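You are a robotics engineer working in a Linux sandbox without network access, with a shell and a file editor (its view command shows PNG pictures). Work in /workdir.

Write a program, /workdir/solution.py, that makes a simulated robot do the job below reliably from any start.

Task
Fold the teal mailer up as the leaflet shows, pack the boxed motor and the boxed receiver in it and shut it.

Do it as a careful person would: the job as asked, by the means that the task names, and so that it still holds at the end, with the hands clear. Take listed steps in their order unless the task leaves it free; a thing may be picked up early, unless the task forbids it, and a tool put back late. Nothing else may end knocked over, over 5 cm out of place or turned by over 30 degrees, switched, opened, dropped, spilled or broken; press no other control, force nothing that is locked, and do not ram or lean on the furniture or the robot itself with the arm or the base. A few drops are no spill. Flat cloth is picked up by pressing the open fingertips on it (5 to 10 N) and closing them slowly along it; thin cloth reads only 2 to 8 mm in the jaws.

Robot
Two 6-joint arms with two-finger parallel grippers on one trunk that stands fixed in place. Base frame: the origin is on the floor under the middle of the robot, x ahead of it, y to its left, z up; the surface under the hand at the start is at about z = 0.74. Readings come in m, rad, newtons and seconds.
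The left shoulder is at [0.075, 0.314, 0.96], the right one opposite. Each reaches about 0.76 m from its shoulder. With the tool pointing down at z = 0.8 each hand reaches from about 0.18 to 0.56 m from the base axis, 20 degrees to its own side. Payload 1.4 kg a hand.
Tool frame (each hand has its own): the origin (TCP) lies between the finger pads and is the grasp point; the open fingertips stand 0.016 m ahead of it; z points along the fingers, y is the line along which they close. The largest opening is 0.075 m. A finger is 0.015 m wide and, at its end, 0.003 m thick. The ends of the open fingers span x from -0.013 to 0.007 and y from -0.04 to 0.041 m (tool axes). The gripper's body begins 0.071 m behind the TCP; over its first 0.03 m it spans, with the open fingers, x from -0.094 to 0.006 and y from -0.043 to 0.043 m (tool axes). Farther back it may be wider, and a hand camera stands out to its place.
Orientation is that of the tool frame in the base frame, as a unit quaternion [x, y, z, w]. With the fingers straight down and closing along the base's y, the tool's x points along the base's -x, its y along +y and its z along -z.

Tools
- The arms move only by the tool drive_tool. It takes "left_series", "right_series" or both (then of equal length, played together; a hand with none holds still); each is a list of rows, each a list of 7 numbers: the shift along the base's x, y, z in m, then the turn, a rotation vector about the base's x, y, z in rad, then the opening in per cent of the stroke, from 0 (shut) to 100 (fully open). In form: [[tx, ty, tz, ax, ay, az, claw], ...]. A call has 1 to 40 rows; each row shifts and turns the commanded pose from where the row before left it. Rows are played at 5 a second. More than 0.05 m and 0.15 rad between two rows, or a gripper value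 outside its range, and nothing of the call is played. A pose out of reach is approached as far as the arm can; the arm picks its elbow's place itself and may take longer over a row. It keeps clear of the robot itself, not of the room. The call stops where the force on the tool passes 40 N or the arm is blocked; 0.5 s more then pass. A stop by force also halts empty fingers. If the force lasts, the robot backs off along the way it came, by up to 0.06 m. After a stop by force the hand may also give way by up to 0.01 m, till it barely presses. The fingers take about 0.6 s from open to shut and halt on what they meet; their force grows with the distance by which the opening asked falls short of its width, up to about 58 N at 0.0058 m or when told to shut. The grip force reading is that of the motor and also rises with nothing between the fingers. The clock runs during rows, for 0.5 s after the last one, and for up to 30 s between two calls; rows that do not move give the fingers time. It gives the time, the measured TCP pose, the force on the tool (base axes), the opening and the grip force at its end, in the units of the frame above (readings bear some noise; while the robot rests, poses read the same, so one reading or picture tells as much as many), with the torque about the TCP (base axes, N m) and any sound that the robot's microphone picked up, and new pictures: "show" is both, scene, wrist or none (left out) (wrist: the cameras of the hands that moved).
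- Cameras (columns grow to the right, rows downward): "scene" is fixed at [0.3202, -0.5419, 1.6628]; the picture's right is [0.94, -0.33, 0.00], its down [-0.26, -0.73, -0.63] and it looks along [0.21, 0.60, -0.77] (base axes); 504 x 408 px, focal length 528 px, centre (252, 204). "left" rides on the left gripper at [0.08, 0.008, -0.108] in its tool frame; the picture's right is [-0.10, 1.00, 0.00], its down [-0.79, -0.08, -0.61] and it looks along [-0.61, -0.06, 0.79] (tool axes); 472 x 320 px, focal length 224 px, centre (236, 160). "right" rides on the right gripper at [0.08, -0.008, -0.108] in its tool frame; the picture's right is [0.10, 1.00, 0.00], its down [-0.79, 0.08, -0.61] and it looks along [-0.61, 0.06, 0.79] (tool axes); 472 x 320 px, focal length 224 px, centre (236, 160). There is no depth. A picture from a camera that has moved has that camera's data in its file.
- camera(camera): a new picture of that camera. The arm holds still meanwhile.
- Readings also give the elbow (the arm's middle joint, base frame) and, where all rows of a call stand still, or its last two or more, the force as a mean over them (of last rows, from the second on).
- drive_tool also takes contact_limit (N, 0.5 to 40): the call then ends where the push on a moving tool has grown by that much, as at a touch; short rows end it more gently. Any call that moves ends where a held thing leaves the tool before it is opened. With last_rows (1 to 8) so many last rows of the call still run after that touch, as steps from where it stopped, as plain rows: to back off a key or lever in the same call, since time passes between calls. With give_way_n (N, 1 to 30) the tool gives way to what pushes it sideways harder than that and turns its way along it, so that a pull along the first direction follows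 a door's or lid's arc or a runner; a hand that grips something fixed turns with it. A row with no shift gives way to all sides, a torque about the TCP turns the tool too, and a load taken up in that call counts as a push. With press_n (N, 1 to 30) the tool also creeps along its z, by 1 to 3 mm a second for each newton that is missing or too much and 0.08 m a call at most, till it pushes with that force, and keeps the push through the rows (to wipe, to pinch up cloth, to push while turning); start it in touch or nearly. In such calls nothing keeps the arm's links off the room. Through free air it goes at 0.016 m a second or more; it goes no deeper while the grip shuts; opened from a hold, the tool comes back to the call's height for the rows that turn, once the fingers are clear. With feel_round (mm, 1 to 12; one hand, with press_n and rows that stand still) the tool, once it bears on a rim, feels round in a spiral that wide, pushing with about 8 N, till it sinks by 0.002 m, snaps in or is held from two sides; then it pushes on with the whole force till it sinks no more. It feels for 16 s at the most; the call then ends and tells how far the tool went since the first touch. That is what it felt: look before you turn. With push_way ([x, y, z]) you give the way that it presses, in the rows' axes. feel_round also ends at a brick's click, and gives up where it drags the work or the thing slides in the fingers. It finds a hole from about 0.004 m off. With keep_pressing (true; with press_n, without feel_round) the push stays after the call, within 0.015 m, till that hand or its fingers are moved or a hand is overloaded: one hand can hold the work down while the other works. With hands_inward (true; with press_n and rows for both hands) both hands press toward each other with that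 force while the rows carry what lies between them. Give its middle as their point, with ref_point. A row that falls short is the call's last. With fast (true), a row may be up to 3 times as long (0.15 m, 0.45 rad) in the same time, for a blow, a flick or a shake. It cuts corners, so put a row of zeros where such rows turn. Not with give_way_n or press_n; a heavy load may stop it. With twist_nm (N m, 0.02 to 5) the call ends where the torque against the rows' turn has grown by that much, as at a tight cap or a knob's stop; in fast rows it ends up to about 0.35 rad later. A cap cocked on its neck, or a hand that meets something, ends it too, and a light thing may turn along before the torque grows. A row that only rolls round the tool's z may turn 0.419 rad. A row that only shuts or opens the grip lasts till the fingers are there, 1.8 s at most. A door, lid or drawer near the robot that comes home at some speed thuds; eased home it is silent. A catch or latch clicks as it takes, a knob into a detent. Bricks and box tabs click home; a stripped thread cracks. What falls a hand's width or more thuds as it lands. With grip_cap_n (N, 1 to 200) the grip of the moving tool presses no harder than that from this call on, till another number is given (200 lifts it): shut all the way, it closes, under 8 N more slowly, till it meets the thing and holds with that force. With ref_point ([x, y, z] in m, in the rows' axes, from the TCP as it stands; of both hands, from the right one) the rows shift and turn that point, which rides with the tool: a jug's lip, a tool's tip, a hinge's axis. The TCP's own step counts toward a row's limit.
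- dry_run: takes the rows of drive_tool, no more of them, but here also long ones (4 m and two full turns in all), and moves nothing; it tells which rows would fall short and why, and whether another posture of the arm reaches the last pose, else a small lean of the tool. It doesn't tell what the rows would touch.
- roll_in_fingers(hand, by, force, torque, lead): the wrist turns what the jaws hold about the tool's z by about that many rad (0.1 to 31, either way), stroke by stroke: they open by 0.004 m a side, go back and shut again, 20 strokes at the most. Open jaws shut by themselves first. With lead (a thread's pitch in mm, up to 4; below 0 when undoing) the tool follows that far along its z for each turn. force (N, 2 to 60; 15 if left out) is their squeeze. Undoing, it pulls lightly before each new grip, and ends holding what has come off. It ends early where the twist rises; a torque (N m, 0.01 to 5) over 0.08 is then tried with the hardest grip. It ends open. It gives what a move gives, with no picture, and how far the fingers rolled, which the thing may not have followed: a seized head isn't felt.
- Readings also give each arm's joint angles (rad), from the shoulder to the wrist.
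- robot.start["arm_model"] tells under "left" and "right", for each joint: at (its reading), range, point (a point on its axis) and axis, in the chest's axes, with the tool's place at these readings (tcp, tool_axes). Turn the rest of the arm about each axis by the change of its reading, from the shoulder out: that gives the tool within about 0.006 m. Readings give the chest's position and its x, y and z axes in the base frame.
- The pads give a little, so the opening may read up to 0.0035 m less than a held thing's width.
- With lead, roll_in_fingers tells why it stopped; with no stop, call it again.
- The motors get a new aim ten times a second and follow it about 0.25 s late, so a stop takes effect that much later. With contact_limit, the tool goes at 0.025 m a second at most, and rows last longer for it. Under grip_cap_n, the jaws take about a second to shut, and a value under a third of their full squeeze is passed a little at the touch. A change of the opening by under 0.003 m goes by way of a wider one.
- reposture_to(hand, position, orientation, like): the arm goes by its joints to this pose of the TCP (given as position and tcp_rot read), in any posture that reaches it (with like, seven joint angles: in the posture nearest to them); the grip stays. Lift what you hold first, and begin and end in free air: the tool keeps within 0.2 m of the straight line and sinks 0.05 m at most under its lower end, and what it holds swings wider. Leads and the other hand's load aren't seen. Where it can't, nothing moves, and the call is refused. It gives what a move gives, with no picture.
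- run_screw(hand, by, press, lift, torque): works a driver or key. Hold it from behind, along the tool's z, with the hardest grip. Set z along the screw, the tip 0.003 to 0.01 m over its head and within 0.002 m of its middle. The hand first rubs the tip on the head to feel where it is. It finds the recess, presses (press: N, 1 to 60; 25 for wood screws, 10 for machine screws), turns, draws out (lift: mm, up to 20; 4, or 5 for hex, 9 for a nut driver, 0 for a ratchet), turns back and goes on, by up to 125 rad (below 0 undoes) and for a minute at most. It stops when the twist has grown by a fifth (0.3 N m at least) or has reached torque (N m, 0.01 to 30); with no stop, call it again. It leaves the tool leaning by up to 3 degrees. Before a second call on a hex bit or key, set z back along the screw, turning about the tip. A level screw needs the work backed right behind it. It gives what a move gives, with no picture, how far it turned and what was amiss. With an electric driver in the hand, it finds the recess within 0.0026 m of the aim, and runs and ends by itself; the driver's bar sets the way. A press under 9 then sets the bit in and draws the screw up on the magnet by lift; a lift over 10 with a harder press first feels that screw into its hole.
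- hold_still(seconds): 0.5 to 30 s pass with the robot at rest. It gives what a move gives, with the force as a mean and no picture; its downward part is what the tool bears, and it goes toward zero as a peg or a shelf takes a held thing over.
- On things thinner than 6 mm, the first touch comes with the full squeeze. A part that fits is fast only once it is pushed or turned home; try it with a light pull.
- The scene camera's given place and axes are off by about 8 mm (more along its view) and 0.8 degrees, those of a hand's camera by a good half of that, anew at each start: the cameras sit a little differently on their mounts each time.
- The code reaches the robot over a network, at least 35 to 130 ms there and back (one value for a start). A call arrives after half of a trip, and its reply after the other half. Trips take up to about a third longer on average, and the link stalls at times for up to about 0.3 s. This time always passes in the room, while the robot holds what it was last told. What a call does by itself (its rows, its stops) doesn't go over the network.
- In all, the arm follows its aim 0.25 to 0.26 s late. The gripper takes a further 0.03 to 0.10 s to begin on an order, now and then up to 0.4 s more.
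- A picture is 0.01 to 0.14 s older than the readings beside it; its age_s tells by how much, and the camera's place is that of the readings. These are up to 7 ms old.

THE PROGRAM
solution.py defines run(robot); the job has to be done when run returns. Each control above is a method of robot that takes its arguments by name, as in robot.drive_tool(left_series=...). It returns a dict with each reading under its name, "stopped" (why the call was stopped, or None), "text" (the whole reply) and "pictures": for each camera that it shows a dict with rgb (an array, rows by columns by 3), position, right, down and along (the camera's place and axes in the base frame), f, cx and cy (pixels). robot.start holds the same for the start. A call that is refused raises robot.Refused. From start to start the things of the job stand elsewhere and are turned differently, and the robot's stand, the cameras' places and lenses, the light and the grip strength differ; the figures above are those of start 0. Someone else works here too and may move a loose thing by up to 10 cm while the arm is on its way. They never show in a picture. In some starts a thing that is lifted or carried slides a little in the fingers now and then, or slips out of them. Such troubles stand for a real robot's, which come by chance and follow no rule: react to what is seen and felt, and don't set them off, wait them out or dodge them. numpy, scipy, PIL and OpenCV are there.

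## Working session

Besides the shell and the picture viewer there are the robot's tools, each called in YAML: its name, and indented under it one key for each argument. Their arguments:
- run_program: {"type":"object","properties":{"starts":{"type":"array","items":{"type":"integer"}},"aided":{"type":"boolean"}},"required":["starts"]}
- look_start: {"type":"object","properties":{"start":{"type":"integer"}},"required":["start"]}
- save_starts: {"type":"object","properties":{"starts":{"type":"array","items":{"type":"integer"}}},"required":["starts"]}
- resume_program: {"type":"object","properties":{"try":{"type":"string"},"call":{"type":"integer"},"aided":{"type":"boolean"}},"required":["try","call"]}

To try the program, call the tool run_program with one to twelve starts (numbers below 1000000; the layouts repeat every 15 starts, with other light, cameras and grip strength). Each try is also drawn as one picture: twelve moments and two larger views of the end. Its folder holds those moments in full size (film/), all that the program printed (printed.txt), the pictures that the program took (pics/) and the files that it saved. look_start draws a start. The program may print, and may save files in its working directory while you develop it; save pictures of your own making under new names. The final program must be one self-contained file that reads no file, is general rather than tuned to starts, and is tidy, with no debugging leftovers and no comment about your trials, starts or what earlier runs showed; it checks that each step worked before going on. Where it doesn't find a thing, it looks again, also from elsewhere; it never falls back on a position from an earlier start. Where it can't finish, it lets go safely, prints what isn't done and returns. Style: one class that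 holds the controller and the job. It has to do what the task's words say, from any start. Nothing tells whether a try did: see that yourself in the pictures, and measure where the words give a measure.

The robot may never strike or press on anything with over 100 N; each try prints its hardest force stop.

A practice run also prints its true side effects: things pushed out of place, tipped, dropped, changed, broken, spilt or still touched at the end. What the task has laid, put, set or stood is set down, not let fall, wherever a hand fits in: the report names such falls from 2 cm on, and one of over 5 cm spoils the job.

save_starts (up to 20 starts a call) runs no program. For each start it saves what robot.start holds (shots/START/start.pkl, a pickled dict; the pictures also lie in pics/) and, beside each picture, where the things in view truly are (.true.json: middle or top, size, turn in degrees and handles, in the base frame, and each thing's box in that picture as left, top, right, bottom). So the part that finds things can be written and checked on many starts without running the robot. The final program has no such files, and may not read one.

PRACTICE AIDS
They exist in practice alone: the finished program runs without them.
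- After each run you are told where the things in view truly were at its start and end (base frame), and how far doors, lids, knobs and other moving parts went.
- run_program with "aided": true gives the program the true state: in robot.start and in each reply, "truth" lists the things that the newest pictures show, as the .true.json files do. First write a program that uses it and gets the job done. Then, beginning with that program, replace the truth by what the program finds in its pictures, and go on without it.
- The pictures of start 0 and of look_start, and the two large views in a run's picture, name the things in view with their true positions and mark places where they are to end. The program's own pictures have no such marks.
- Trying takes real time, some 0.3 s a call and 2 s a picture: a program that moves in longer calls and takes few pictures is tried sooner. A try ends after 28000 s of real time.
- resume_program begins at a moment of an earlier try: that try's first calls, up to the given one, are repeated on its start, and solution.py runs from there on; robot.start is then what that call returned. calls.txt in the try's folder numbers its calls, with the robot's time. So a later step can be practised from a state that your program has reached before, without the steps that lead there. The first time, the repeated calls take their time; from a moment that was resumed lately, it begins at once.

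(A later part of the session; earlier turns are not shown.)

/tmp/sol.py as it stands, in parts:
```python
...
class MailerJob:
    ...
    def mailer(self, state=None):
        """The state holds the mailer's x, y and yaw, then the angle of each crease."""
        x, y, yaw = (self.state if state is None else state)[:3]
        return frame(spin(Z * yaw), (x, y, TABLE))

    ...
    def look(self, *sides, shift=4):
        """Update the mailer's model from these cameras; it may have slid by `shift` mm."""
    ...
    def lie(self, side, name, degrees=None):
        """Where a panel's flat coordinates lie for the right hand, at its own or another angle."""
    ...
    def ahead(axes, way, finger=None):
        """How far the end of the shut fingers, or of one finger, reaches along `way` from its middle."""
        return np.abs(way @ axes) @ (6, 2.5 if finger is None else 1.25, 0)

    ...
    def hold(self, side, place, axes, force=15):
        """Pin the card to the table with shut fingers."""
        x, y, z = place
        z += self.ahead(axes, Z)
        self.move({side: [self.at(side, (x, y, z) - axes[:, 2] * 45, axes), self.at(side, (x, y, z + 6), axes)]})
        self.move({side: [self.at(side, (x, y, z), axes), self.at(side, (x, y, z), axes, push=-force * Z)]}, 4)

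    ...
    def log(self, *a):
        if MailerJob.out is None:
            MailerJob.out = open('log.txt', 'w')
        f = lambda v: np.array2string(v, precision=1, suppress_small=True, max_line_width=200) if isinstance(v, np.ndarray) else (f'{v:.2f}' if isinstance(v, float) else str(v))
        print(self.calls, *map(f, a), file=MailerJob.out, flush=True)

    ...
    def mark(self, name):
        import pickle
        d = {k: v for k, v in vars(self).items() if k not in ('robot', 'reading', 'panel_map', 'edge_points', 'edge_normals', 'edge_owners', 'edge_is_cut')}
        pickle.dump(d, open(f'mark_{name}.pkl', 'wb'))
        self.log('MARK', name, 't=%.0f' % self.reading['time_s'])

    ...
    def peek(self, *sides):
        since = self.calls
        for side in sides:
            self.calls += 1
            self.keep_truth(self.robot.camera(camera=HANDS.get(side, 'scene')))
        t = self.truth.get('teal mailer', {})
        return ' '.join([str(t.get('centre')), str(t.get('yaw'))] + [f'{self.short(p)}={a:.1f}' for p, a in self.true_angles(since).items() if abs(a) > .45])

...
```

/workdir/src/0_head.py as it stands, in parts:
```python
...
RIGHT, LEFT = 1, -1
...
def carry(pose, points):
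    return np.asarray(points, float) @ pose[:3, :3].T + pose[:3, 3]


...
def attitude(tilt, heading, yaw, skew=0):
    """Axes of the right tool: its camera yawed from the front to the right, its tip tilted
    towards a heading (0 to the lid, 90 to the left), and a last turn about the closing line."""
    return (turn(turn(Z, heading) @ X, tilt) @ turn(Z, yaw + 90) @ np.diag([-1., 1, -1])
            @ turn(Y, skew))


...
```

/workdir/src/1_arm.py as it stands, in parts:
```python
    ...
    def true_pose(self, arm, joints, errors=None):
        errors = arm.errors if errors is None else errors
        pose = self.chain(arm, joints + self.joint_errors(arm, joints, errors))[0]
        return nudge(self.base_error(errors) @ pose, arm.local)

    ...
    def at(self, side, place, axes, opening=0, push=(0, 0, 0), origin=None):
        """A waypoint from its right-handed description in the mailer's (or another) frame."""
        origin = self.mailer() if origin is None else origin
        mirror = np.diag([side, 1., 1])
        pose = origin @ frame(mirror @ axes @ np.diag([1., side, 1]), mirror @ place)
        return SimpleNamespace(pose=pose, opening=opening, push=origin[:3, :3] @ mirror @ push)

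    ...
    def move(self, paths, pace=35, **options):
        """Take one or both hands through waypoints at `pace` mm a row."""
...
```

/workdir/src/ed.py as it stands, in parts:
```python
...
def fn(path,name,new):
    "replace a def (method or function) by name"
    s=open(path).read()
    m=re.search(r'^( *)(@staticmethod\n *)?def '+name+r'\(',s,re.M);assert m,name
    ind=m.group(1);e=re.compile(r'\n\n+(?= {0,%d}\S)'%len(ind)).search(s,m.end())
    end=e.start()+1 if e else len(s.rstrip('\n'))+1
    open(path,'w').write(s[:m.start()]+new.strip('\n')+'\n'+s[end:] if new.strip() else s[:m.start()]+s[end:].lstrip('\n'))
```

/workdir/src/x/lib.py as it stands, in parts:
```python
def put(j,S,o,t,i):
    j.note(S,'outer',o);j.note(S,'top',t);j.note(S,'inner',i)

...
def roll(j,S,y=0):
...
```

```bash
cd /workdir; cat src/5_tools.py src/9_tail.py src/dev.py src/mk.py src/ed.py; ls src/x; cat src/x/lib.py; cat src/x/a.py
```

```text
    # ---- Handling card ----

    def lie(self, side, name, degrees=None):
        """Where a panel's flat coordinates lie for the right hand, at its own or another angle."""
        panel = name if name in BLANK else (name, side)
        state = self.state.copy()
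        if degrees is not None:
            state[2 + PANELS.index(panel)] = np.radians(degrees)
        mirror = np.diag([side, 1., 1, 1])
        return mirror @ np.linalg.inv(self.mailer()) @ self.panel_frames(state)[0][PANELS.index(panel)] @ mirror

    @staticmethod
    def ahead(axes, way, finger=None):
        """How far the end of the shut fingers, or of one finger, reaches along `way` from its middle."""
        return np.abs(way @ axes) @ (6, 2.5 if finger is None else 1.25, 0)

    def against(self, side, name, point, axes, push=(0, 0, 0), gap=0):
        """A waypoint with the shut fingertips behind a point of a panel and the fingers just touching
        its outer face or its edge; `push` is in the panel's axes."""
        panel = self.lie(side, name)
        local = FINGER_EDGES @ (panel[:3, :3].T @ axes).T + (*point, 0)
        behind = self.panel_at(local[:, :2]) == 1 + PANELS.index(name if name in BLANK else (name, RIGHT))
        return self.at(side, carry(panel, (*point, -gap - local[behind, 2].max())), axes, push=panel[:3, :3] @ push)

    def hold(self, side, place, axes, force=15):
        """Pin the card to the table with shut fingers."""
        x, y, z = place
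        z += self.ahead(axes, Z)
        self.move({side: [self.at(side, (x, y, z) - axes[:, 2] * 45, axes), self.at(side, (x, y, z + 6), axes)]})
        self.move({side: [self.at(side, (x, y, z), axes), self.at(side, (x, y, z), axes, push=-force * Z)]}, 4)

    def let_go(self, side, rise=15):
        self.move({side: [self.here(side), self.here(side, rise * Z)]}, 8)

    def pry(self, side, name, edge, outward, axes, degrees, force, opening=60):
        """Lift a flat panel by the friction of one fingertip on its edge."""
        lower = axes[:, 1] * -np.sign(axes[2, 1]) * (opening / 2 + 1.25)
        offset = outward * self.ahead(axes, outward, 1) + Z * self.ahead(axes, Z, 1) - lower

        def go(pace, *steps):
            path = []
            for angle, gap, rise, inward, up in steps:
                panel = self.lie(side, name, angle)
                path.append(self.at(side, carry(panel, edge) + offset + gap * outward + rise * Z, axes, opening,
                                    panel[:3, :3] @ (up * Z - inward * outward)))
            self.move({side: path}, pace)

        go(35, (0, 12, 35, 0, 0), (0, 7, 6, 0, 0))
        self.look(side)
        go(4, (0, 7, 0, 0, 0), (0, 7, 0, 0, -4))
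        go(3, (0, 0, 0, 2.5, -4), (0, 0, 0, force + 2.5, -3.5))
        go(3, (0, 0, 0, force, -1), (0, 0, 0, force, 0),
           *[(angle, 0, 0, force, force * .4) for angle in np.linspace(0, degrees, 5)[1:]])
        self.log(self.peek(side))  #D
        go(6, (degrees * .6, 0, 0, force / 2, 0), (degrees / 2, 0, 0, 0, 0), (degrees / 2, 20, 0, 0, 0))

    def note(self, side, name, degrees, doubt=8):
        self.expect(name if name in BLANK else (name, side), degrees, doubt)

    def pinch(self, side, name, degrees, point, axes, opening=0, back=0):
        """A waypoint with the fingers about a panel that stands at this angle; `axes` are given for the flat panel."""
        panel = self.lie(side, name, degrees)
        return self.at(side, carry(panel, (*point, CARD / 2) - back * axes[:, 2]), panel[:3, :3] @ axes, opening)

    def scoop(self, side, name, point, depth, axes, slope=42):
        """Slip a finger under a panel that stands a little open, and grip it `depth` inside its edge."""
        opening, grip = 24, self.lie(side, name, slope)
        edge = (*point, 0) - depth * axes[:, 2]
        tool = grip[:3, :3] @ axes

        def under(degrees, back=0, rise=0):
            tip = carry(self.lie(side, name, degrees), edge) + depth * tool[:, 2] - back * axes[:, 2]
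            tip[2] = max(tip[2], 1 + self.ahead(tool, Z, 1)) + rise
            return self.at(side, tip + grip[:3, 2] * opening / 2, tool, opening)

        rest = self.angle(name if name in BLANK else (name, side))
        self.move({side: [under(rest, depth + 22, 40), under(rest, depth + 10, 3)]})
        self.move({side: [under(rest, depth + 4), under(rest), under((rest + slope) / 2)]}, 4)
        self.log('scoop', self.peek(side))  #D
        self.move({side: [self.pinch(side, name, slope, point, axes, opening) for opening in (12, 0, 0)]}, 4)
        self.note(side, name, slope)


    def shifted(self, side, point, shift):
        """A waypoint shifted along the mailer's axes, without its push."""
        shift = self.mailer()[:3, :3] @ (np.array(shift) * (side, 1, 1))
        return SimpleNamespace(pose=frame(place=shift) @ point.pose, opening=point.opening, push=np.zeros(3))

def run(robot):
    MailerJob(robot).run()
    # ---- development ----
    calls = 0
    verbose = True
    truth = {}
    out = None

    def log(self, *a):
        if MailerJob.out is None:
            MailerJob.out = open('log.txt', 'w')
        f = lambda v: np.array2string(v, precision=1, suppress_small=True, max_line_width=200) if isinstance(v, np.ndarray) else (f'{v:.2f}' if isinstance(v, float) else str(v))
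        print(self.calls, *map(f, a), file=MailerJob.out, flush=True)

    def keep_truth(self, reply):
        for t in reply.get('truth') or []:
            self.truth[t['name']] = dict(t, call=self.calls)

    def true_angles(self, since):
        out = {}
        for p in PANELS[1:]:
            n = p if isinstance(p, str) else HANDS[p[1]] + ' ' + p[0]
            n = n.replace('wing', 'lid wing').replace('top', 'wall top').replace('outer', 'outer wall').replace('inner', 'inner wall')
            n = {'front': 'front wall', 'back': 'back wall', 'tuck': 'tuck flap'}.get(n, n)
            t = self.truth.get('teal mailer ' + n)
            if t and t['call'] > since:
                out[p] = t['now']
        return out

    @staticmethod
    def short(p):
        return p if isinstance(p, str) else 'RL'[p[1] < 0] + ''.join(w[0] for w in p[0].split())

    def trace(self, paths):
        M = self.mailer()
        for side in paths if self.verbose else ():
            arm = self.arms[side]
            mirror = np.array([side, 1, 1])
            err = (self.true_pose(arm, arm.joints)[:3, 3] - arm.goal[:3, 3]) @ M[:3, :3] * mirror
            ex = [l[:260].replace("out of reach, approached as far as the arm can","OOR") for l in self.reading['text'].split('\n') if not l.startswith(('left_', 'right_', 'left joints', 'right joints', 'time_s', 'chest', 'stops so far'))]
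            self.log(' ', arm.name[0], self.tip(side), 'e', err, 'F', self.felt(side) @ M[:3, :3] * mirror, 'w%.0f' % arm.width, *ex, *(['GAP %.0f' % self.gap()] if self.gap() < 35 else []))

    def mark(self, name):
        import pickle
        d = {k: v for k, v in vars(self).items() if k not in ('robot', 'reading', 'panel_map', 'edge_points', 'edge_normals', 'edge_owners', 'edge_is_cut')}
        pickle.dump(d, open(f'mark_{name}.pkl', 'wb'))
        self.log('MARK', name, 't=%.0f' % self.reading['time_s'])

    def overlay(self, view, state, name):
        im = cv2.resize(np.uint8(255 * (view.rgb / 255) ** .8), None, fx=2, fy=2, interpolation=cv2.INTER_CUBIC)
        if hasattr(view, 'hits') and len(view.hits) == len(view.edges.points):
            for p, h in zip(self.visible_edges(view, state).pixels if 0 else view.edges.pixels, view.hits):
                cv2.circle(im, tuple(np.int32((p * 2 + .5) * 8)), 8, (255, 255, 0) if h else (255, 0, 0), -1, shift=3)
        cv2.drawContours(im, cv2.findContours(cv2.resize(view.hidden, None, fx=2, fy=2), cv2.RETR_LIST, cv2.CHAIN_APPROX_SIMPLE)[0], -1, (120, 120, 255))
        cv2.imwrite(name, im[..., ::-1])

    def save_look(self, views, spread, true):
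        import pickle
        vs = [dict(vars(v), rgb=np.uint8(v.rgb), teal=None, tint=None) for v in views]
        pickle.dump((vs, self.state.copy(), spread, true), open(f'look_{self.calls:03d}.pkl', 'wb'))

    def report(self, views, fit, true):
        d = (fit.state[:2] - self.state[:2])
        a = np.degrees(fit.state[3:]); sd = np.degrees(np.sqrt(np.diag(fit.spread)[3:]))
        txt = ' '.join(f"{self.short(p)}={v:.0f}" + (f"~{s:.0f}" if s > 2.5 else '') + (f"({true[p]:.0f})" if p in true else '') for p, v, s in zip(PANELS[1:], a, sd) if abs(v) > 2.5 or abs(true.get(p, 0)) > 1.5)
        self.log('LOOK', [v.side for v in views], '%.2f/%d' % (fit.share, fit.sought.sum()), fit.state[:2], '%.1f' % wrap(np.degrees(fit.state[2])), 'd', d, txt)
        for v in views:
            self.overlay(v, fit.state, f'v{self.calls:03d}_{HANDS.get(v.side, "scene")[0]}.jpg')

    def peek(self, *sides):
        since = self.calls
        for side in sides:
            self.calls += 1
            self.keep_truth(self.robot.camera(camera=HANDS.get(side, 'scene')))
        t = self.truth.get('teal mailer', {})
        return ' '.join([str(t.get('centre')), str(t.get('yaw'))] + [f'{self.short(p)}={a:.1f}' for p, a in self.true_angles(since).items() if abs(a) > .45])

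    _clouds = {}

    def cloud(self, w):
        from scipy.spatial import ConvexHull
        w = int(round(w / 5) * 5)
        if w not in self._clouds:
            P = []
            for piece in self.hand_shape(w):
                for t in piece[ConvexHull(piece).simplices].astype(float):
                    n = int(max(np.linalg.norm(t[0] - t[1]), np.linalg.norm(t[0] - t[2]), np.linalg.norm(t[1] - t[2])) / 9) + 1
                    P += [t[0] + (t[1] - t[0]) * i / n + (t[2] - t[0]) * j / n for i in range(n + 1) for j in range(n + 1 - i)]
            P = np.array(P)
            self._clouds[w] = P[np.unique(np.round(P / 8), axis=0, return_index=True)[1]]
        return self._clouds[w]

    def body(self, arm, joints):
        pose, p, ax = self.chain(arm, joints)
        links = np.vstack([np.linspace(a, b, 14) for a, b in [(p[2], p[3]), (p[3], p[4]), (p[4], p[5]), (p[4] - 30 * ax[4], p[4] + 30 * ax[4])]])
        return carry(pose, self.cloud(arm.width)), links

    def gap(self, joints=None):
        from scipy.spatial import cKDTree
        if joints is None:
            shift = lambda arm: self.true_pose(arm, arm.joints) @ np.linalg.inv(self.chain(arm, arm.joints)[0])
            a, b = [[carry(shift(arm), q) for q in self.body(arm, arm.joints)] for arm in self.arms.values()]
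        else:
            a, b = [self.body(arm, q) for arm, q in zip(self.arms.values(), joints)]
        return min(cKDTree(a[i]).query(b[k], distance_upper_bound=160)[0].min() - 36 * (i + k) for i in (0, 1) for k in (0, 1))

#!/usr/bin/env python3
"""mk.py final | mk.py [exp.py] [RUN mark]"""
import sys,glob,base64,zlib,os,pickle
os.chdir('/workdir/src');a=sys.argv[1:]
parts=sorted(glob.glob('[0-8]*_*.py'));body=''.join(open(p).read() for p in parts)
if a==['final']:
    s=''.join(l for l in (body+open('9_tail.py').read()).splitlines(True) if not l.rstrip().endswith('#D'))
else:
    s=body+open('dev.py').read()
    if a and a[0].endswith('.py'): s+='\n'+open('x/lib.py').read()+open('x/'+a.pop(0)).read()
    else: s+='\ndef exp(job): job.run()\n'
    if a:
        d=glob.glob(f'/workdir/runs/{a[0]}*')[0];raw=open(f'{d}/mark_{a[1]}.pkl','rb').read()
        s+=f'''
def run(robot):
    import pickle,zlib,base64
    job=MailerJob.__new__(MailerJob);vars(job).update(pickle.loads(zlib.decompress(base64.b64decode({base64.b64encode(zlib.compress(raw))!r}))))
    job.robot,job.reading=robot,robot.start;job.build_blank()
    for arm in job.arms.values(): job.read_arm(arm)
    exp(job)
'''
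        print('resume',d[9:],pickle.loads(raw)['calls'])
    else: s+='\ndef run(robot):\n    exp(MailerJob(robot))\n'
open(os.environ.get('OUT','/workdir/solution.py'),'w').write(s)
import re
def sub(path,old,new):
    s=open(path).read();assert s.count(old)==1,(path,old,s.count(old));open(path,'w').write(s.replace(old,new))
def fn(path,name,new):
    "replace a def (method or function) by name"
    s=open(path).read()
    m=re.search(r'^( *)(@staticmethod\n *)?def '+name+r'\(',s,re.M);assert m,name
    ind=m.group(1);e=re.compile(r'\n\n+(?= {0,%d}\S)'%len(ind)).search(s,m.end())
    end=e.start()+1 if e else len(s.rstrip('\n'))+1
    open(path,'w').write(s[:m.start()]+new.strip('\n')+'\n'+s[end:] if new.strip() else s[:m.start()]+s[end:].lstrip('\n'))
a.py
b.py
lib.py
def put(j,S,o,t,i):
    j.note(S,'outer',o);j.note(S,'top',t);j.note(S,'inner',i)

def curl(self, side, y=-24, axes=attitude(8,90,-12,-18), opening=50):
    lower = axes[:, 1] * -np.sign(axes[2, 1]) * (opening / 2 + 1.25)
    offset = X * self.ahead(axes, X, 1) + Z * self.ahead(axes, Z, 1) - lower
    def go(pace, *steps):
        path = []
        for angles, gap, rise, inward, up in steps:
            put(self,side,*angles)
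            path.append(self.at(side, carry(self.lie(side,'inner'), (200,y,0)) + offset + gap * X + rise * Z, axes, opening, up * Z - inward * X))
        self.move({side: path}, pace)
    F=(0,0,0)
    go(35, (F, 12, 35, 0, 0), (F, 7, 6, 0, 0))
    self.look(side)
    go(4, (F, 7, 0, 0, 0), (F, 7, 0, 0, -4))
    go(3, (F, 0, 0, 2.5, -4), (F, 0, 0, 5, -3.5))
    go(4, (F, 0, 0, 3, -1), (F, 0, 0, 3, 0),((3,1,1),0,0,3,.3),((6,6,6),0,0,3,.3),((12,16,15),0,0,3,0));self.log(self.peek(side))
    go(5, ((18,32,13),0,-2,2.3,0),((28,46,12),0,-4,2,0),((50,52,12),0,-5,2,.3));self.log(self.peek(side))
    go(10, ((35,40,6),0,-4,0,0),((25,26,0),8,0,0,0),((25,26,0),20,25,0,0))
    put(self,side,25,26,1)

def roll(j,S,y=0):
    def fork(o,T,b,a=None,gap=0):
        i=max(T-148,12 if not gap else 1);put(j,S,o,T-i,i)
        P,O=j.lie(S,'inner'),j.lie(S,'outer')
        U=carry(P,(140.2+b,y,-gap-np.interp(o+T,(200,260),(2.5,0))))
        tilt,push=np.interp(o+T,(40,110),(48,55)),P[:3,2]*55/b*(not gap)
        if not a:
            p=j.against(S,'inner',(140.2+b,y),attitude(tilt,90,0,-20),gap=gap)
            U=carry(np.linalg.inv(j.mailer()),p.pose[:3,3])*(S,1,1)
            opening=np.clip((U[2]-16)/.8,0,49)
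        if a:
            d=U-carry(O,(140.2-a,y,0));opening=np.linalg.norm(d);tilt=np.degrees(np.arctan2(d[2],-d[0]))
            push=push+O[:3,2]*max(0,np.interp(o,(55,90),(50,85))-55/b*(57*np.cos(np.radians(T))+b))/np.interp(T,(110,170),(57-a,40))
        A=attitude(tilt,90,0,-np.interp(o+T,(100,200),(20,30)))
        return j.at(S,U+turn(Y,tilt)@X*opening/2,A,opening,push)
    o0,t0,i0=[j.angle((n,S)) for n in ('outer','top','inner')];p=fork(o0,t0+i0,45,gap=5)
    j.move({S:[j.shifted(S,p,(45,0,35)),j.shifted(S,p,(20,0,0))]});j.move({S:[p]},6)
    for grp in [[(o0+6,t0+10,45),(28,52,45),(42,65,45)],[(50,80,45),(55,88,45,15)],[(70,100,45,17),(78,120,44,22)],[(80,135,43,27),(82,148,42,32)],[(84,158,41,36),(85,165,40,38)]]:
        path=[fork(*g) for g in grp];j.move({S:path},6);j.log(grp[-1][:3],j.peek(-S))
    j.mark('forked')
    squeeze(j,S,y)

def squeeze(j,S,y=0):
    def grip(o,opening,f=1.2):
        put(j,S,o,90,90);O=j.lie(S,'outer')
        return j.at(S,carry(O,(102,y,5)),attitude(90-o,90,0,-30),opening,O[:3,2]*f)
    j.move({S:[grip(90,14),grip(90,0),grip(90,0),grip(90,0)]},6,grip_cap_n=20);j.log('shut',j.peek(-S))
    j.move({S:[grip(90,0)]*4},6,grip_cap_n=200);j.log('shut',j.peek(-S))
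    j.move({S:[grip(97,0)]},3);j.log('97',j.peek(-S))
    j.move({S:[grip(90,0,0)]},3)
    j.move({S:[j.here(S,opening=36)]*3+[j.here(S,(-30,0,70),36)]},10);j.log('free',j.peek(-S,S))

def trial(self, side, y, att, slide, force, down, opening, dx):
    axes=attitude(*att)
    lower = axes[:, 1] * -np.sign(axes[2, 1]) * (opening / 2 + 1.25)
    offset = X * self.ahead(axes, X, 1) + Z * self.ahead(axes, Z, 1) - lower
    def go(pace, *steps):
        path = []
        for angles, gap, rise, inward, up in steps:
            put(self,side,*angles)
            path.append(self.at(side, carry(self.lie(side,'inner'), (200+3*(y==0)+dx,y,0)) + offset + gap * X + rise * Z, axes, opening, up * Z - inward * X))
        self.move({side: path}, pace)
        arm=self.arms[side]
        return (self.true_pose(arm, arm.joints)[:3, 3] - arm.goal[:3, 3]) @ self.mailer()[:3, :3]*(side,1,1)
    F=(0,0,0)
    go(35, (F, 12, 20, 0, 0), (F, 7, 6, 0, 0))
    go(4, (F, 7, 0, 0, 0), (F, 7, 0, 0, -down))
    a=go(3, (F, 0, 0, 2.5, -down), (F, 0, 0, slide, -down+.5))
    b=go(4, (F, 0, 0, force, -1), (F, 0, 0, force, 0),((3,1,1),0,0,force,.3),((6,6,6),0,0,force,.3),((9,9,8),0,0,force,0))
    self.log('T',side,y,*att,slide,force,down,opening,dx,'|',*a,*b,int(b[0]>-force*2.2-.5))
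    go(15, ((3,2,2),0,0,0,0),((3,2,2),20,0,0,0))

def exp(j):
    j.verbose=False;rng=np.random.default_rng(int(j.reading['left_position'][0]*1e4));c=lambda *a:a[rng.integers(len(a))]
    j.find_blank();j.calibrate(FIRST_VIEWS)
    j.drag_blank((400,0));j.calibrate(CLOSE_VIEWS);j.mark('cal2')
    for S in HANDS:
        j.hold(-S,(30,-10,3),attitude(40,85,10),14)
        j.move({S:[j.at(S,(186,-15,40),attitude(8,90,-12,-18),50),j.at(S,(184,-15,12),attitude(8,90,-12,-18),50)]});j.look(S)
        for k in range(18):
            trial(j,S,c(-20,0),(c(5,9,14),90,c(0,-12),c(-8,-18,-30)),c(3.5,4.5,5.5),c(1.8,2.5,3.2),c(2.5,4),c(35,50),0)
        j.log(j.peek(S))
        j.move({S:[j.at(S,(200,-20,100),attitude(20,80,0))]});j.let_go(-S,50);j.move({-S:[j.at(-S,(200,-20,100),attitude(20,80,0))]})
```

```bash
cd /workdir; cat dev/des.py dev/d2.py dev/sim.py dev/v.py dev/l.sh; ls runs | tail -30
```

```text
import os,sys,pickle,time,numpy as np
os.system('OUT=/tmp/sol.py /workdir/src/mk.py');sys.path.insert(0,'/tmp');os.chdir('/tmp')
from sol import *
from scipy.spatial import cKDTree,ConvexHull
np.set_printoptions(precision=1,suppress=True,linewidth=170)
MailerJob.out=open('/dev/null','w')
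class R0: start=pickle.load(open('/workdir/shots/0/start.pkl','rb'))
job=MailerJob(R0());job.state[:3]=[400,0,-np.pi/2]
_c={}
def cloud(w):
    if w not in _c:
        P=[]
        for piece in job.hand_shape(w):
            for t in piece[ConvexHull(piece).simplices].astype(float):
                n=int(max(np.linalg.norm(t[0]-t[1]),np.linalg.norm(t[0]-t[2]),np.linalg.norm(t[1]-t[2]))/5)+1
                P+=[t[0]+(t[1]-t[0])*i/n+(t[2]-t[0])*j/n for i in range(n+1) for j in range(n+1-i)]
        _c[w]=np.unique(np.round(np.array(P)/2.5),axis=0)*2.5
    return _c[w]
DT=[cv2.distanceTransform(np.uint8(job.panel_map!=i+1),cv2.DIST_L2,5)/2 for i in range(len(PANELS))]
def setang(**k):
    job.state[3:]=0;job_set(**k)
def job_set(**k):
    for p in PANELS[1:]:
        n=job.short(p)
        for key in (n[1:] if not isinstance(p,str) else None,n):
            if key in k: job.state[2+PANELS.index(p)]=np.radians(k[key])
def clear(wp,skip=12):
    c=cloud(wp.opening);P=carry(wp.pose,c[c[:,2]<-skip]);out={'table':P[:,2].min()-TABLE}
    for i,f in enumerate(job.panel_frames(job.state)[0]):
        L=carry(np.linalg.inv(f),P);cell=np.clip((L[:,:2]+(210,110))*2,0,(839,719));ex=np.linalg.norm(cell/2-(210,110)-L[:,:2],axis=1);cell=cell.astype(int)
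        out[job.short(PANELS[i])]=(np.hypot(DT[i][cell[:,1],cell[:,0]]+ex,L[:,2]-1.5)-1.5).min()
    return out
def reach(side,mk,xs=(330,410)):
    "least joint margin (rad) and its joint, per mailer x"
    res=[];x0=job.state[0]
    for x in xs:
        job.state[0]=x;arm=job.arms[side];q,m=job.solve(arm,mk().pose,USUAL_POSTURE)
        lim=arm.limits.copy();lim[2]=[.25,2.7];mg=np.minimum(q-lim[:,0],lim[:,1]-q);res.append((mg.min() if m<1 else -m/100,int(mg.argmin())+1 if m<1 else 0))
    job.state[0]=x0;return res
def check(tag,side,place,axes,opening=0,skip=12,show=8,xs=(330,410)):
    mk=lambda:job.at(side,place,axes,opening);c=clear(mk(),skip)
    print(tag,np.array(place,float),' '.join(f'{m:+.2f}(J{j})' for m,j in reach(side,mk,xs)),{k:round(v) for k,v in c.items() if v<show})
def on(panel,x,y,z=0):
    return carry(np.linalg.inv(job.mailer())@job.panel_frames(job.state)[0][PANELS.index(panel)],(x,y,z))
from des import *
def wchk(tag,side,mk,show=8,skip=30,xs=(330,410)):
    c=clear(mk(),skip);p=carry(np.linalg.inv(job.mailer()),mk().pose[:3,3])
    print(tag,p,' '.join(f'{m:+.2f}(J{j})' for m,j in reach(side,mk,xs)),{k:round(v) for k,v in c.items() if v<show})
if __name__=='__main__':
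  for th in (15,30,60,90,120,150):
    setang(back=th,lid=10 if th>15 else 0)
    for a in [(55,90,0),(55,75,0),(60,80,-10),(50,100,10),(45,110,40)]:
        wchk(f'{th} {a}',1,lambda:job.against(1,'tuck',(50,197),attitude(*a)))
def gap(a,b,sa=-1):
    "a: waypoint of side sa, b of the other"
    A,B=[job.arms[s] for s in (sa,-sa)];A.width,B.width=a.opening,b.opening
    a,b=[job.body(arm,job.solve(arm,w.pose,USUAL_POSTURE)[0]) for arm,w in ((A,a),(B,b))]
    return min(cKDTree(a[i]).query(b[k])[0].min()-36*(i+k) for i in (0,1) for k in (0,1))
def qs(side,w):
    arm=job.arms[side];q,m=job.solve(arm,w.pose,USUAL_POSTURE);qa=q+job.levers(arm,q)@w.push/STIFFNESS
    lim=arm.limits.copy();lim[2]=[.4,2.7];arm.width=w.opening
    mg=min(np.minimum(x-lim[:,0],lim[:,1]-x).min() for x in (q,qa)) if m<1 else -1
    return mg,[job.body(arm,x) for x in (q,qa)]
def trees(side,ws):
    B=[qs(side,w)[1] for w in ws]
    return [[cKDTree(np.vstack([b[k][i] for b in B])) for i in (0,1)] for k in (0,1)]
def gaps(T,b):
    return [min(T[k][i].query(b[k][n],distance_upper_bound=150)[0].min()-36*(i+n) for i in (0,1) for n in (0,1)) for k in (0,1)]
def holders(tag,ws,angs,places,force=16,G=None,n=6,side=-1):
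    "best holder attitudes against the other hand's waypoints ws and the card states angs"
    import opt
    st=job.state.copy();T=trees(-side,ws);G=G or opt.grid(range(0,56,7),range(0,151,15),range(-60,121,15))
    D=np.min([opt.field(a,['floor']) for a in angs],0);job.state=st
    for p in places:
        p=np.array(p,float);S=opt.score(D,p,G);res=[]
        for i in np.argsort(-S):
            if S[i]<.5: break
            mg,b=qs(side,job.at(side,p,attitude(*G[i]),0,(0,0,-force)))
            if mg>.1:
                g=gaps(T,b);res.append((min(g[0]-5,g[1],S[i]*25),G[i],S[i],mg,g))
        print(tag,p,' | '.join(f'{a} c{s:.1f} m{m:.2f} g{g[0]:.0f}/{g[1]:.0f}' for _,a,s,m,g in sorted(res,reverse=True)[:n]),flush=True)
def seek(tag,keys,mk,G,n=5,skip=20,ignore=(),xs=(380,420),side=1):
    "keys: list of angle dicts; mk(attitude tuple)->waypoint; ranks by clearance and joint margin"
    res=[]
    for g in G:
        s=99;why=''
        for k in keys:
            setang(**k);c=cloud(mk(g).opening);c=c[c[:,2]<-skip][::3];P=carry(mk(g).pose,c);need=2-c[:,2]*.1
            v=((P[:,2]-TABLE)/need).min()
            if v<s: s,why=v,'table'
            for i,f in enumerate(job.panel_frames(job.state)[0]):
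                nm=job.short(PANELS[i])
                if nm in ignore or abs(f[2,2]-1)+abs(f[2,3]-TABLE)<1e-6: continue
                L=carry(np.linalg.inv(f),P);cell=np.clip((L[:,:2]+(210,110))*2,0,(839,719));ex=np.linalg.norm(cell/2-(210,110)-L[:,:2],axis=1);cell=cell.astype(int)
                v=((np.hypot(DT[i][cell[:,1],cell[:,0]]+ex,L[:,2]-1.5)-1.5)/need).min()
                if v<s: s,why=v,nm
            if s<0: break
        if s<0: continue
        m=(9,0)
        for k in (keys[0],keys[-1]):
            setang(**k);m=min(m,*reach(side,lambda:mk(g),xs))
        if m[0]>.08: res.append((min(s,1.5)+min(m[0],.4),g,s,why,m))
    print(tag,' | '.join(f'{g} c{s:.1f}{w} m{m[0]:.2f}J{m[1]}' for _,g,s,w,m in sorted(res,reverse=True)[:n]),flush=True)
#!/usr/bin/env python3
"""dry-run solution.py offline on a fake robot that goes where it is told (finds unreachable poses and crashes)"""
import sys,os,pickle,glob,numpy as np,runpy,traceback
from scipy.spatial.transform import Rotation
os.makedirs('/tmp/sim',exist_ok=True);os.chdir('/tmp/sim')
G=runpy.run_path('/workdir/solution.py');MJ=G['MailerJob']
st=pickle.load(open('/workdir/shots/3/start.pkl','rb'))
class Rb:
    start=st;t=0
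    def drive_tool(s,**k):
        s.t+=.2*max(len(v) for n,v in k.items() if n.endswith('series'))+.7
        return dict(st,stopped=None,text='',time_s=s.t)
    def hold_still(s,**k): return dict(st,stopped=None,text='',time_s=s.t)
def read_arm(self,arm):
    if not hasattr(arm,'wanted'): return old(self,arm)
    arm.joints=arm.wanted;arm.read=self.chain(arm,arm.joints)[0];arm.width=arm.opening
old=MJ.read_arm;MJ.read_arm=read_arm
MJ.peek=lambda s,*a:'';MJ.look=lambda s,*a,**k:True;MJ.mark=lambda s,n:None
def trace(self,paths):
    for a in self.arms.values():
        if not hasattr(a,'rows'): a.rows=[(a.wanted,self.solve(a,a.aim,a.wanted)[0],a.opening)]
    rows=[a.rows if a.side in paths else a.rows[-1:] for a in self.arms.values()]
    n=max(map(len,rows));g=[];m=[]
    for i in sorted({*range(0,n,2),n-1}):
        r=[x[min(i,len(x)-1)] for x in rows]
        for a,x in zip(self.arms.values(),r): a.width=x[2]
        g.append([self.gap([x[k] for x in r]) for k in (0,1)]+[i])
    g=np.array(g);w=[]
    for a,rr in zip(self.arms.values(),rows):
        if a.side in paths:
            q=np.array([x[k] for x in rr for k in (0,1)]);mg=np.minimum(q-a.limits[:,0],np.minimum(a.limits[:,1],[9,9,2.75,9,9,9])-q).min(0)
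            if mg.min()<.12: w.append(f'{a.name[0]}J{mg.argmin()+1} {mg.min():.2f}')
    for k,nm in enumerate(('GAP','AIMGAP')):
        if g[:,k].min()<(12,22)[k]: w.append(f'{nm} {g[:,k].min():.0f}@{g[g[:,k].argmin(),2]:.0f}/{n}')
    if os.environ.get('V'): print(self.calls,g.round().tolist())
    if w: print(self.calls,[f'{f.name}:{f.lineno}' for f in traceback.extract_stack()[-5:-2] if 'solution' in f.filename],*w)
MJ.trace=trace
MJ.log=lambda s,*a:print(*a) if a and a[0]=='UNREACH' else None
r=Rb()
try: G['run'](r);print('ok t=%.0f'%r.t)
except Exception: print(traceback.format_exc(limit=-5)[-900:])
#!/usr/bin/env python3
# v.py RUN scale cols glob[:crop]...  (looks in the run folder and its pics)
import sys,glob
from PIL import Image,ImageDraw
d=sorted(glob.glob('/workdir/runs/'+sys.argv[1]+'*'))[0];sc=float(sys.argv[2]);c=int(sys.argv[3]);ims=[]
for n in sys.argv[4:]:
    n,*crop=n.split(':')
    for f in sorted(glob.glob(f'{d}/{n}*.jpg')) or sorted(glob.glob(f'{d}/pics/{n}*.png')) or sorted(glob.glob(f'{d}/{n}*.png')):
        im=Image.open(f).convert('RGB');k=2 if f.endswith('jpg') else 1
        if crop: im=im.crop([int(v)*k for v in crop[0].split(',')])
        s=sc*472/im.width;im=im.resize((int(im.width*s),int(im.height*s)),Image.LANCZOS)
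        ImageDraw.Draw(im).text((3,3),f.split('/')[-1][:-4],fill=(255,0,255));ims.append(im)
W=max(i.width for i in ims);rows=[ims[i:i+c] for i in range(0,len(ims),c)]
M=Image.new('RGB',(W*c,sum(max(i.height for i in r) for r in rows)));y=0
for r in rows:
    for k,i in enumerate(r): M.paste(i,(k*W,y))
    y+=max(i.height for i in r)
M.save('/workdir/pics/a.png')
#!/bin/bash
# print the log of the newest (or given) run
d=$(ls -d /workdir/runs/${1:-}* | tail -1); echo $d; sed 's/  */ /g; s/\[ /[/g; s/ \]/]/g' $d/log.txt
023_start3
024_start3
025_start3
026_start3
027_start3
028_start3
029_start3
030_start3
031_start3
032_start3
033_start3
034_start3
035_start3
036_start3
037_start3
038_start3
039_start3
040_start3
041_start3
042_start3
043_start3
044_start3
045_start3
046_start3
047_start3
048_start3
049_start3
050_start3
051_start11
051_start3
```

View /workdir/start0/pics/000_scene.png

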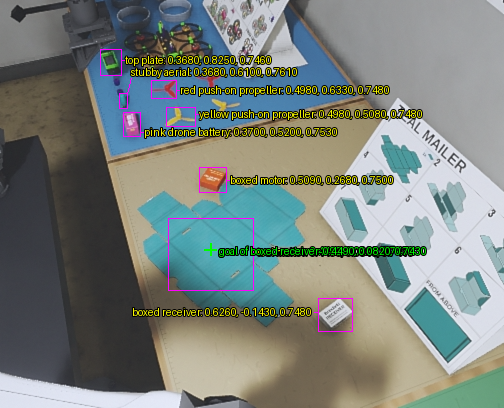

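```bash
cd /workdir/src; python3 - <<'E'
from ed import *
fn('x/lib.py','curl','''
def err(self,side):
    arm=self.arms[side]
    return (self.true_pose(arm, arm.joints)[:3, 3] - arm.goal[:3, 3]) @ self.mailer()[:3, :3]*(side,1,1)

def curl(self, side, y=-21, axes=attitude(9.5,90,-12,-30), opening=45):
    lower = axes[:, 1] * -np.sign(axes[2, 1]) * (opening / 2 + 1.25)
    offset = X * self.ahead(axes, X, 1) + Z * self.ahead(axes, Z, 1) - lower
    def go(pace, *steps):
        path = []
        for angles, gap, rise, inward, up in steps:
            put(self,side,*angles)
            path.append(self.at(side, carry(self.lie(side,'inner'), (200,y,0)) + offset + gap * X + rise * Z, axes, opening, up * Z - inward * X))
        self.move({side: path}, pace)
        return err(self,side)
    F=(0,0,0)
    go(35, (F, 12, 35, 0, 0), (F, 7, 6, 0, 0))
    self.look(side)
    for k in range(5):
        go(4, (F, 7, 0, 0, 0), (F, 7, 0, 0, -2.5))
        go(3, (F, 0, 0, 2.5, -2.5), (F, 0, 0, 5, -2))
        e=go(4, (F, 0, 0, 2.6, -1), (F, 0, 0, 2.6, 0),((3,1,1),0,0,2.6,.3),((6,6,6),0,0,2.6,.3),((9,9,8),0,0,2.6,0))
        if e[0]<-2.6*2.2-.5: break
        go(15, ((3,2,2),0,0,0,0),((3,2,2),20,0,0,0),(F,7,6,0,0))
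    go(5, ((12,16,15),0,0,2.6,0),((18,32,13),0,-2,2.3,0),((28,46,12),0,-4,2,0),((50,52,12),0,-5,2,.3));self.log(self.peek(side))
    go(10, ((35,40,6),0,-4,0,0),((25,26,0),8,0,0,0),((25,26,0),20,25,0,0))
    put(self,side,15,28,1)
''')
E
cat > x/a.py <<'E'
def exp(j):
    S=RIGHT
    j.hold(-S,(30,-10,3),attitude(40,85,10),14)
    curl(j,S)
    j.look(S);j.mark('curled')
    roll(j,S)
E
./mk.py a.py 051_start3 cal2; ../dev/sim.py; cat ../runs/051_start3/log.txt | head -40 | cut -c1-200
```

```text
resume runs/051_start3 56
ok t=87
4 found [462. -40.] 264.00
6 sight 1 0.96 297.00 [ 2.3 18.8  1.4] [-72.8  17.5 -34.8]
7 sight -1 0.99 284.00 [ 11.1 -14.9  -7.6] [16.2 22.8  7.3]
7 solved [0.1 0.1 0.2] 0.23 [445.2 -36. ] 264.55
9 sight 1 0.99 212.00 [ 0.2  0.8 -0.7] [-7.3  6.6 -1.3]
10 sight -1 0.99 209.00 [-1.3 -1.3  1.8] [ 1.8 -3.5 -3.7]
10 solved [0.5 0.6 0.7] 0.33 [441.7 -33.7] 264.59
12 sight 1 0.98 245.00 [ 0.4 -0.8 -0.6] [-1.1  3.5 -1.2]
13 sight -1 0.99 252.00 [ 0.1 -2.7  4.4] [-5.2 -4.8  6.2]
15 sight 1 0.99 231.00 [-1.  -0.6 -1.5] [ 1.1  5.8 -7.5]
16 sight -1 0.98 234.00 [ 0.3 -0.5 -2.7] [ 8.3  6.9 -9.8]
18 sight 1 0.99 216.00 [-0.3  0.6  0.9] [-0.   2.7 -0.7]
19 sight -1 0.98 210.00 [-1.8 -1.2  0.7] [ 1.7  1.7 -6.4]
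19 tips 1 [304.8 135.8 188.1 124.5]
19 tips -1 [298.6 128.2 173.1 139.2]
19 solved [1.  1.4 2.2] 0.50 [441.1 -35.4] 264.29
20 scene [ -2.3 -13.3 -11.2] [ 3.1 13.8  3.1]
27 LOOK [1, -1] 0.98/501 [406.8 -11. ] -91.9 d [  6.8 -11. ] 
34 LOOK [1, -1] 0.99/494 [402.3  -2.5] -90.6 d [ 2.3 -2.5] 
36 sight 1 0.90 200.00 [ 0.4 -0.9  0.3] [ 0.3 -3.1 -2.3]
37 sight -1 0.97 267.00 [-0.4 -2.9  0.1] [-0.9  1.8  2.3]
37 solved [1.2 1.4 2.1] 0.50 [402.1  -2.5] 269.32
39 sight 1 0.97 211.00 [ 0.   0.4 -0.4] [ 2.6 -4.5 -0.1]
40 sight -1 0.97 227.00 [-3.1  3.3  0.9] [-5.1 -3.8  1.5]
40 solved [1.2 1.5 2.2] 0.51 [402.1  -2.3] 269.38
42 sight 1 0.98 165.00 [-1.   0.1  0.5] [-3.2 -2.4  2.2]
43 sight -1 0.98 176.00 [ 0.8 -0.2 -1. ] [ 0.7 -2.4 -4.4]
45 sight 1 1.00 156.00 [-1.  -0.8 -0.8] [-0.8  2.  -2. ]
46 sight -1 1.00 164.00 [-0.9  0.9 -0.6] [2.4 1.  1.3]
48 sight 1 0.99 180.00 [-0.2 -0.6  0.3] [ 2.4  3.2 -5.2]
49 sight -1 0.96 182.00 [ 0.   1.3 -0.1] [-6.5 -2.4 -1.2]
51 sight 1 0.97 235.00 [-1.9  0.1  0.1] [-4.  -1.1 -2.5]
52 sight -1 0.98 235.00 [-1.7 -0.4 -0.1] [ 1.2 -3.  -2.5]
54 sight 1 0.98 187.00 [-0.8  1.5  0.2] [ 1.5 -2.   0.4]
55 sight -1 0.99 218.00 [-0.6 -1.7  0.8] [-3.3 -1.9  0.3]
55 solved [1.3 1.9 2.4] 0.56 [400.9  -1.3] 269.55
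56 scene [ -5.4 -18.9 -12. ] [ 8.5 12.8  4.8]
56 MARK cal2 t=65
60 LOOK [1] 0.91/95 [399.7  -1.1] -90.1 d [-1.2  0.2] 
64 T 1 -20 5 90 0 -30 5.50 2.50 4 35 0 | -1.12 -3.45 0.34 -0.13 -2.54 -1.71 1
```

resume_program:
  try: "runs/051_start3"
  call: 56
  aided: true

```text
start 3: the program crashed; ended at 122 s after 28 calls; force stops 0; side effects: mb box is still touched; picture: runs/052_start3/film.png
truly, at the start (base frame, m): teal mailer middle [0.452, -0.034, 0.741], turned -96.0 degrees; boxed motor middle [0.39, 0.242, 0.75], turned 45.0 degrees; teal mailer inside top [0.456, -0.034, 0.743], turned -96.0 degrees; boxed receiver middle [0.404, -0.3, 0.748], turned 23.0 degrees; teal mailer right front ear middle [0.371, -0.125, 0.741], turned to -0.0 degrees (shut 90.0, open 0.0); teal mailer right inner wall middle [0.434, -0.208, 0.741], turned to -0.0 degrees (shut 90.0, open 0.0); teal mailer right wall top middle [0.437, -0.177, 0.741], turned to -0.0 degrees (shut 90.0, open 0.0); teal mailer right outer wall middle [0.441, -0.145, 0.741], turned to -0.0 degrees (shut 90.0, open 0.0); teal mailer left front ear middle [0.39, 0.072, 0.741], turned to -0.0 degrees (shut 90.0, open 0.0); teal mailer front wall middle [0.379, -0.026, 0.741], turned to 0.0 degrees (shut 90.0, open 0.0); teal mailer right back ear middle [0.513, -0.139, 0.741], turned to 0.0 degrees (shut 90.0, open 0.0); teal mailer left outer wall middle [0.462, 0.078, 0.741], turned to -0.0 degrees (shut 90.0, open 0.0); teal mailer left wall top middle [0.466, 0.11, 0.741], turned to -0.0 degrees (shut 90.0, open 0.0); teal mailer left inner wall middle [0.469, 0.14, 0.741], turned to -0.0 degrees (shut 90.0, open 0.0); teal mailer back wall middle [0.524, -0.041,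 0.741], turned to -0.0 degrees (shut 90.0, open 0.0); teal mailer right lid wing middle [0.586, -0.14, 0.741], turned to 0.0 degrees (shut 90.0, open 0.0)
truly, at the end (base frame, m): teal mailer middle [0.414, 0.0, 0.741], turned -91.0 degrees; boxed motor middle [0.39, 0.242, 0.75], turned 45.0 degrees; teal mailer inside top [0.418, 0.0, 0.743], turned -91.0 degrees; boxed receiver middle [0.404, -0.3, 0.748], turned 23.0 degrees; teal mailer left outer wall middle [0.416, 0.112, 0.742], turned to 0.1 degrees (shut 90.0, open 0.0); teal mailer front wall middle [0.342, 0.0, 0.742], turned to 0.1 degrees (shut 90.0, open 0.0); teal mailer left front ear middle [0.344, 0.099, 0.742], turned to 0.0 degrees (shut 90.0, open 0.0); teal mailer back wall middle [0.487, -0.001, 0.741], turned to 0.0 degrees (shut 90.0, open 0.0); teal mailer left back ear middle [0.487, 0.098, 0.742], turned to 0.1 degrees (shut 90.0, open 0.0); teal mailer left wall top middle [0.416, 0.143, 0.742], turned to -0.0 degrees (shut 90.0, open 0.0); teal mailer right inner wall middle [0.412, -0.175, 0.742], turned to 0.9 degrees (shut 90.0, open 0.0); teal mailer right wall top middle [0.413, -0.144, 0.742], turned to 0.7 degrees (shut 90.0, open 0.0); teal mailer left inner wall middle [0.416, 0.174, 0.742], turned to -0.0 degrees (shut 90.0, open 0.0); teal mailer right outer wall middle [0.413, -0.112, 0.741], turned to 0.0 degrees (shut 90.0, open 0.0); teal mailer right front ear middle [0.342, -0.099, 0.742], turned to 0.0 degrees (shut 90.0, open 0.0); teal mailer lid middle [0.559, -0.002, 0.742], turned to -0.0 degrees (shut 90.0, open 0.0)
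truly, parts that move: teal mailer right front ear turns from 90 (shut) to 0 (open) degrees: -0 at the start, -0 to -0 on the way, 0 at the end; teal mailer right inner wall turns from 90 (shut) to 0 (open) degrees: -0 at the start, -0 to 7.2 on the way, 0.9 at the end; teal mailer right wall top turns from 90 (shut) to 0 (open) degrees: -0 at the start, -0 to 7.9 on the way, 0.7 at the end; teal mailer right outer wall turns from 90 (shut) to 0 (open) degrees: -0 at the start, -0 to 10 on the way, 0 at the end; teal mailer left front ear turns from 90 (shut) to 0 (open) degrees: -0 at the start, -0 to -0 on the way, 0 at the end; teal mailer front wall turns from 90 (shut) to 0 (open) degrees: 0 at the start, 0 to 0.1 on the way, 0.1 at the end; teal mailer right back ear turns from 90 (shut) to 0 (open) degrees: 0 at the start, 0 to 0.1 on the way, 0 at the end; teal mailer left outer wall turns from 90 (shut) to 0 (open) degrees: -0 at the start, -0 to 0.1 on the way, 0.1 at the end
Traceback (most recent call last):
  File "solution.py", line 1046, in run
    exp(job)
    ~~~^^^^^
  File "solution.py", line 1039, in exp
    roll(j,S)
    ~~~~^^^^^
  File "solution.py", line 1018, in roll
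    j.move({S:[j.shifted(S,p,(45,0,35)),j.shifted(S,p,(20,0,0))]});j.move({S:[p]},6)
    ~~~~~~^^^^^^^^^^^^^^^^^^^^^^^^^^^^^^^^^^^^^^^^^^^^^^^^^^^^^^^^
  File "solution.py", line 287, in move
    plans = {side: self.plan(self.arms[side], path, pace) for side, path in paths.items()}
                   ~~~~~~~~~^^^^^^^^^^^^^^^^^^^^^^^^^^^^^
  File "solution.py", line 270, in plan
    raise Failed('a move would go through the table')
<run_path>.Failed: a move would go through the table
```

```bash
cd /workdir; dev/l.sh | cut -c1-220
```

```text
/workdir/runs/052_start3
60 LOOK [1] 0.88/119 [400.7 -1.5] -90.3 d [-0.2 -0.2] 
82 [0.414, 0.0, 0.741] -91.0 Rt=0.7 Ri=0.9
84 LOOK [1] 0.99/180 [401.7 -2.8] -90.4 d [1. -1.3] 
84 MARK curled t=122
```

```bash
cd /workdir/src; sed -i 's/if e\[0\]<-2.6\*2.2-.5: break/if e[0]>-2.6*2.2-.5: break/' x/lib.py; sed -i 's/    S=RIGHT/    S=RIGHT;j.verbose=True/' x/a.py; ./mk.py a.py 051_start3 cal2
```

```text
resume runs/051_start3 56
```

resume_program:
  try: "runs/051_start3"
  call: 56
  aided: true

```text
start 3: the program ran to its end; ended at 128 s after 37 calls; force stops 0; side effects: mb box is still touched; picture: runs/053_start3/film.png
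truly, at the start (base frame, m): teal mailer middle [0.452, -0.034, 0.741], turned -96.0 degrees; boxed motor middle [0.39, 0.242, 0.75], turned 45.0 degrees; teal mailer inside top [0.456, -0.034, 0.743], turned -96.0 degrees; boxed receiver middle [0.404, -0.3, 0.748], turned 23.0 degrees; teal mailer right front ear middle [0.371, -0.125, 0.741], turned to -0.0 degrees (shut 90.0, open 0.0); teal mailer right inner wall middle [0.434, -0.208, 0.741], turned to -0.0 degrees (shut 90.0, open 0.0); teal mailer right wall top middle [0.437, -0.177, 0.741], turned to -0.0 degrees (shut 90.0, open 0.0); teal mailer right outer wall middle [0.441, -0.145, 0.741], turned to -0.0 degrees (shut 90.0, open 0.0); teal mailer left front ear middle [0.39, 0.072, 0.741], turned to -0.0 degrees (shut 90.0, open 0.0); teal mailer front wall middle [0.379, -0.026, 0.741], turned to 0.0 degrees (shut 90.0, open 0.0); teal mailer right back ear middle [0.513, -0.139, 0.741], turned to 0.0 degrees (shut 90.0, open 0.0); teal mailer left outer wall middle [0.462, 0.078, 0.741], turned to -0.0 degrees (shut 90.0, open 0.0); teal mailer left wall top middle [0.466, 0.11, 0.741], turned to -0.0 degrees (shut 90.0, open 0.0); teal mailer left inner wall middle [0.469, 0.14, 0.741], turned to -0.0 degrees (shut 90.0, open 0.0); teal mailer back wall middle [0.524, -0.041, 0.741], turned to -0.0 degrees (shut 90.0, open 0.0); teal mailer right lid wing middle [0.586, -0.14, 0.741], turned to 0.0 degrees (shut 90.0, open 0.0)
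truly, at the end (base frame, m): teal mailer middle [0.415, 0.001, 0.741], turned -90.0 degrees; boxed motor middle [0.39, 0.242, 0.75], turned 45.0 degrees; teal mailer inside top [0.419, 0.001, 0.743], turned -90.0 degrees; boxed receiver middle [0.404, -0.3, 0.748], turned 23.0 degrees; teal mailer right inner wall middle [0.415, -0.089, 0.804], turned to 1.6 degrees (shut 90.0, open 0.0); teal mailer left outer wall middle [0.415, 0.113, 0.742], turned to 0.9 degrees (shut 90.0, open 0.0); teal mailer right wall top middle [0.415, -0.116, 0.787], turned to 96.2 degrees (shut 90.0, open 0.0); teal mailer front wall middle [0.343, 0.001, 0.742], turned to 0.5 degrees (shut 90.0, open 0.0); teal mailer left front ear middle [0.344, 0.1, 0.742], turned to 1.4 degrees (shut 90.0, open 0.0); teal mailer right outer wall middle [0.415, -0.101, 0.764], turned to 50.3 degrees (shut 90.0, open 0.0); teal mailer back wall middle [0.489, 0.001, 0.742], turned to 0.0 degrees (shut 90.0, open 0.0); teal mailer left back ear middle [0.487, 0.1, 0.742], turned to 1.4 degrees (shut 90.0, open 0.0); teal mailer left wall top middle [0.415, 0.145, 0.742], turned to -0.0 degrees (shut 90.0, open 0.0); teal mailer right front ear middle [0.344, -0.098, 0.742], turned to 0.0 degrees (shut 90.0, open 0.0); teal mailer left inner wall middle [0.415, 0.176, 0.743], turned to -0.0 degrees (shut 90.0, open 0.0); teal mailer right back ear middle [0.487, -0.098, 0.742], turned to 0.0 degrees (shut 90.0, open 0.0)
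truly, parts that move: teal mailer right front ear turns from 90 (shut) to 0 (open) degrees: -0 at the start, -0 to -0 on the way, 0 at the end; teal mailer right inner wall turns from 90 (shut) to 0 (open) degrees: -0 at the start, -9.4 to 10.7 on the way, 1.6 at the end; teal mailer right wall top turns from 90 (shut) to 0 (open) degrees: -0 at the start, -0 to 161.3 on the way, 96.2 at the end; teal mailer right outer wall turns from 90 (shut) to 0 (open) degrees: -0 at the start, -0 to 100.6 on the way, 50.3 at the end; teal mailer left front ear turns from 90 (shut) to 0 (open) degrees: -0 at the start, -0 to 4.2 on the way, 1.4 at the end; teal mailer front wall turns from 90 (shut) to 0 (open) degrees: 0 at the start, 0 to 0.5 on the way, 0.5 at the end; teal mailer right back ear turns from 90 (shut) to 0 (open) degrees: 0 at the start, 0 to 0.1 on the way, 0 at the end; teal mailer left outer wall turns from 90 (shut) to 0 (open) degrees: -0 at the start, -0 to 4.9 on the way, 0.9 at the end
```

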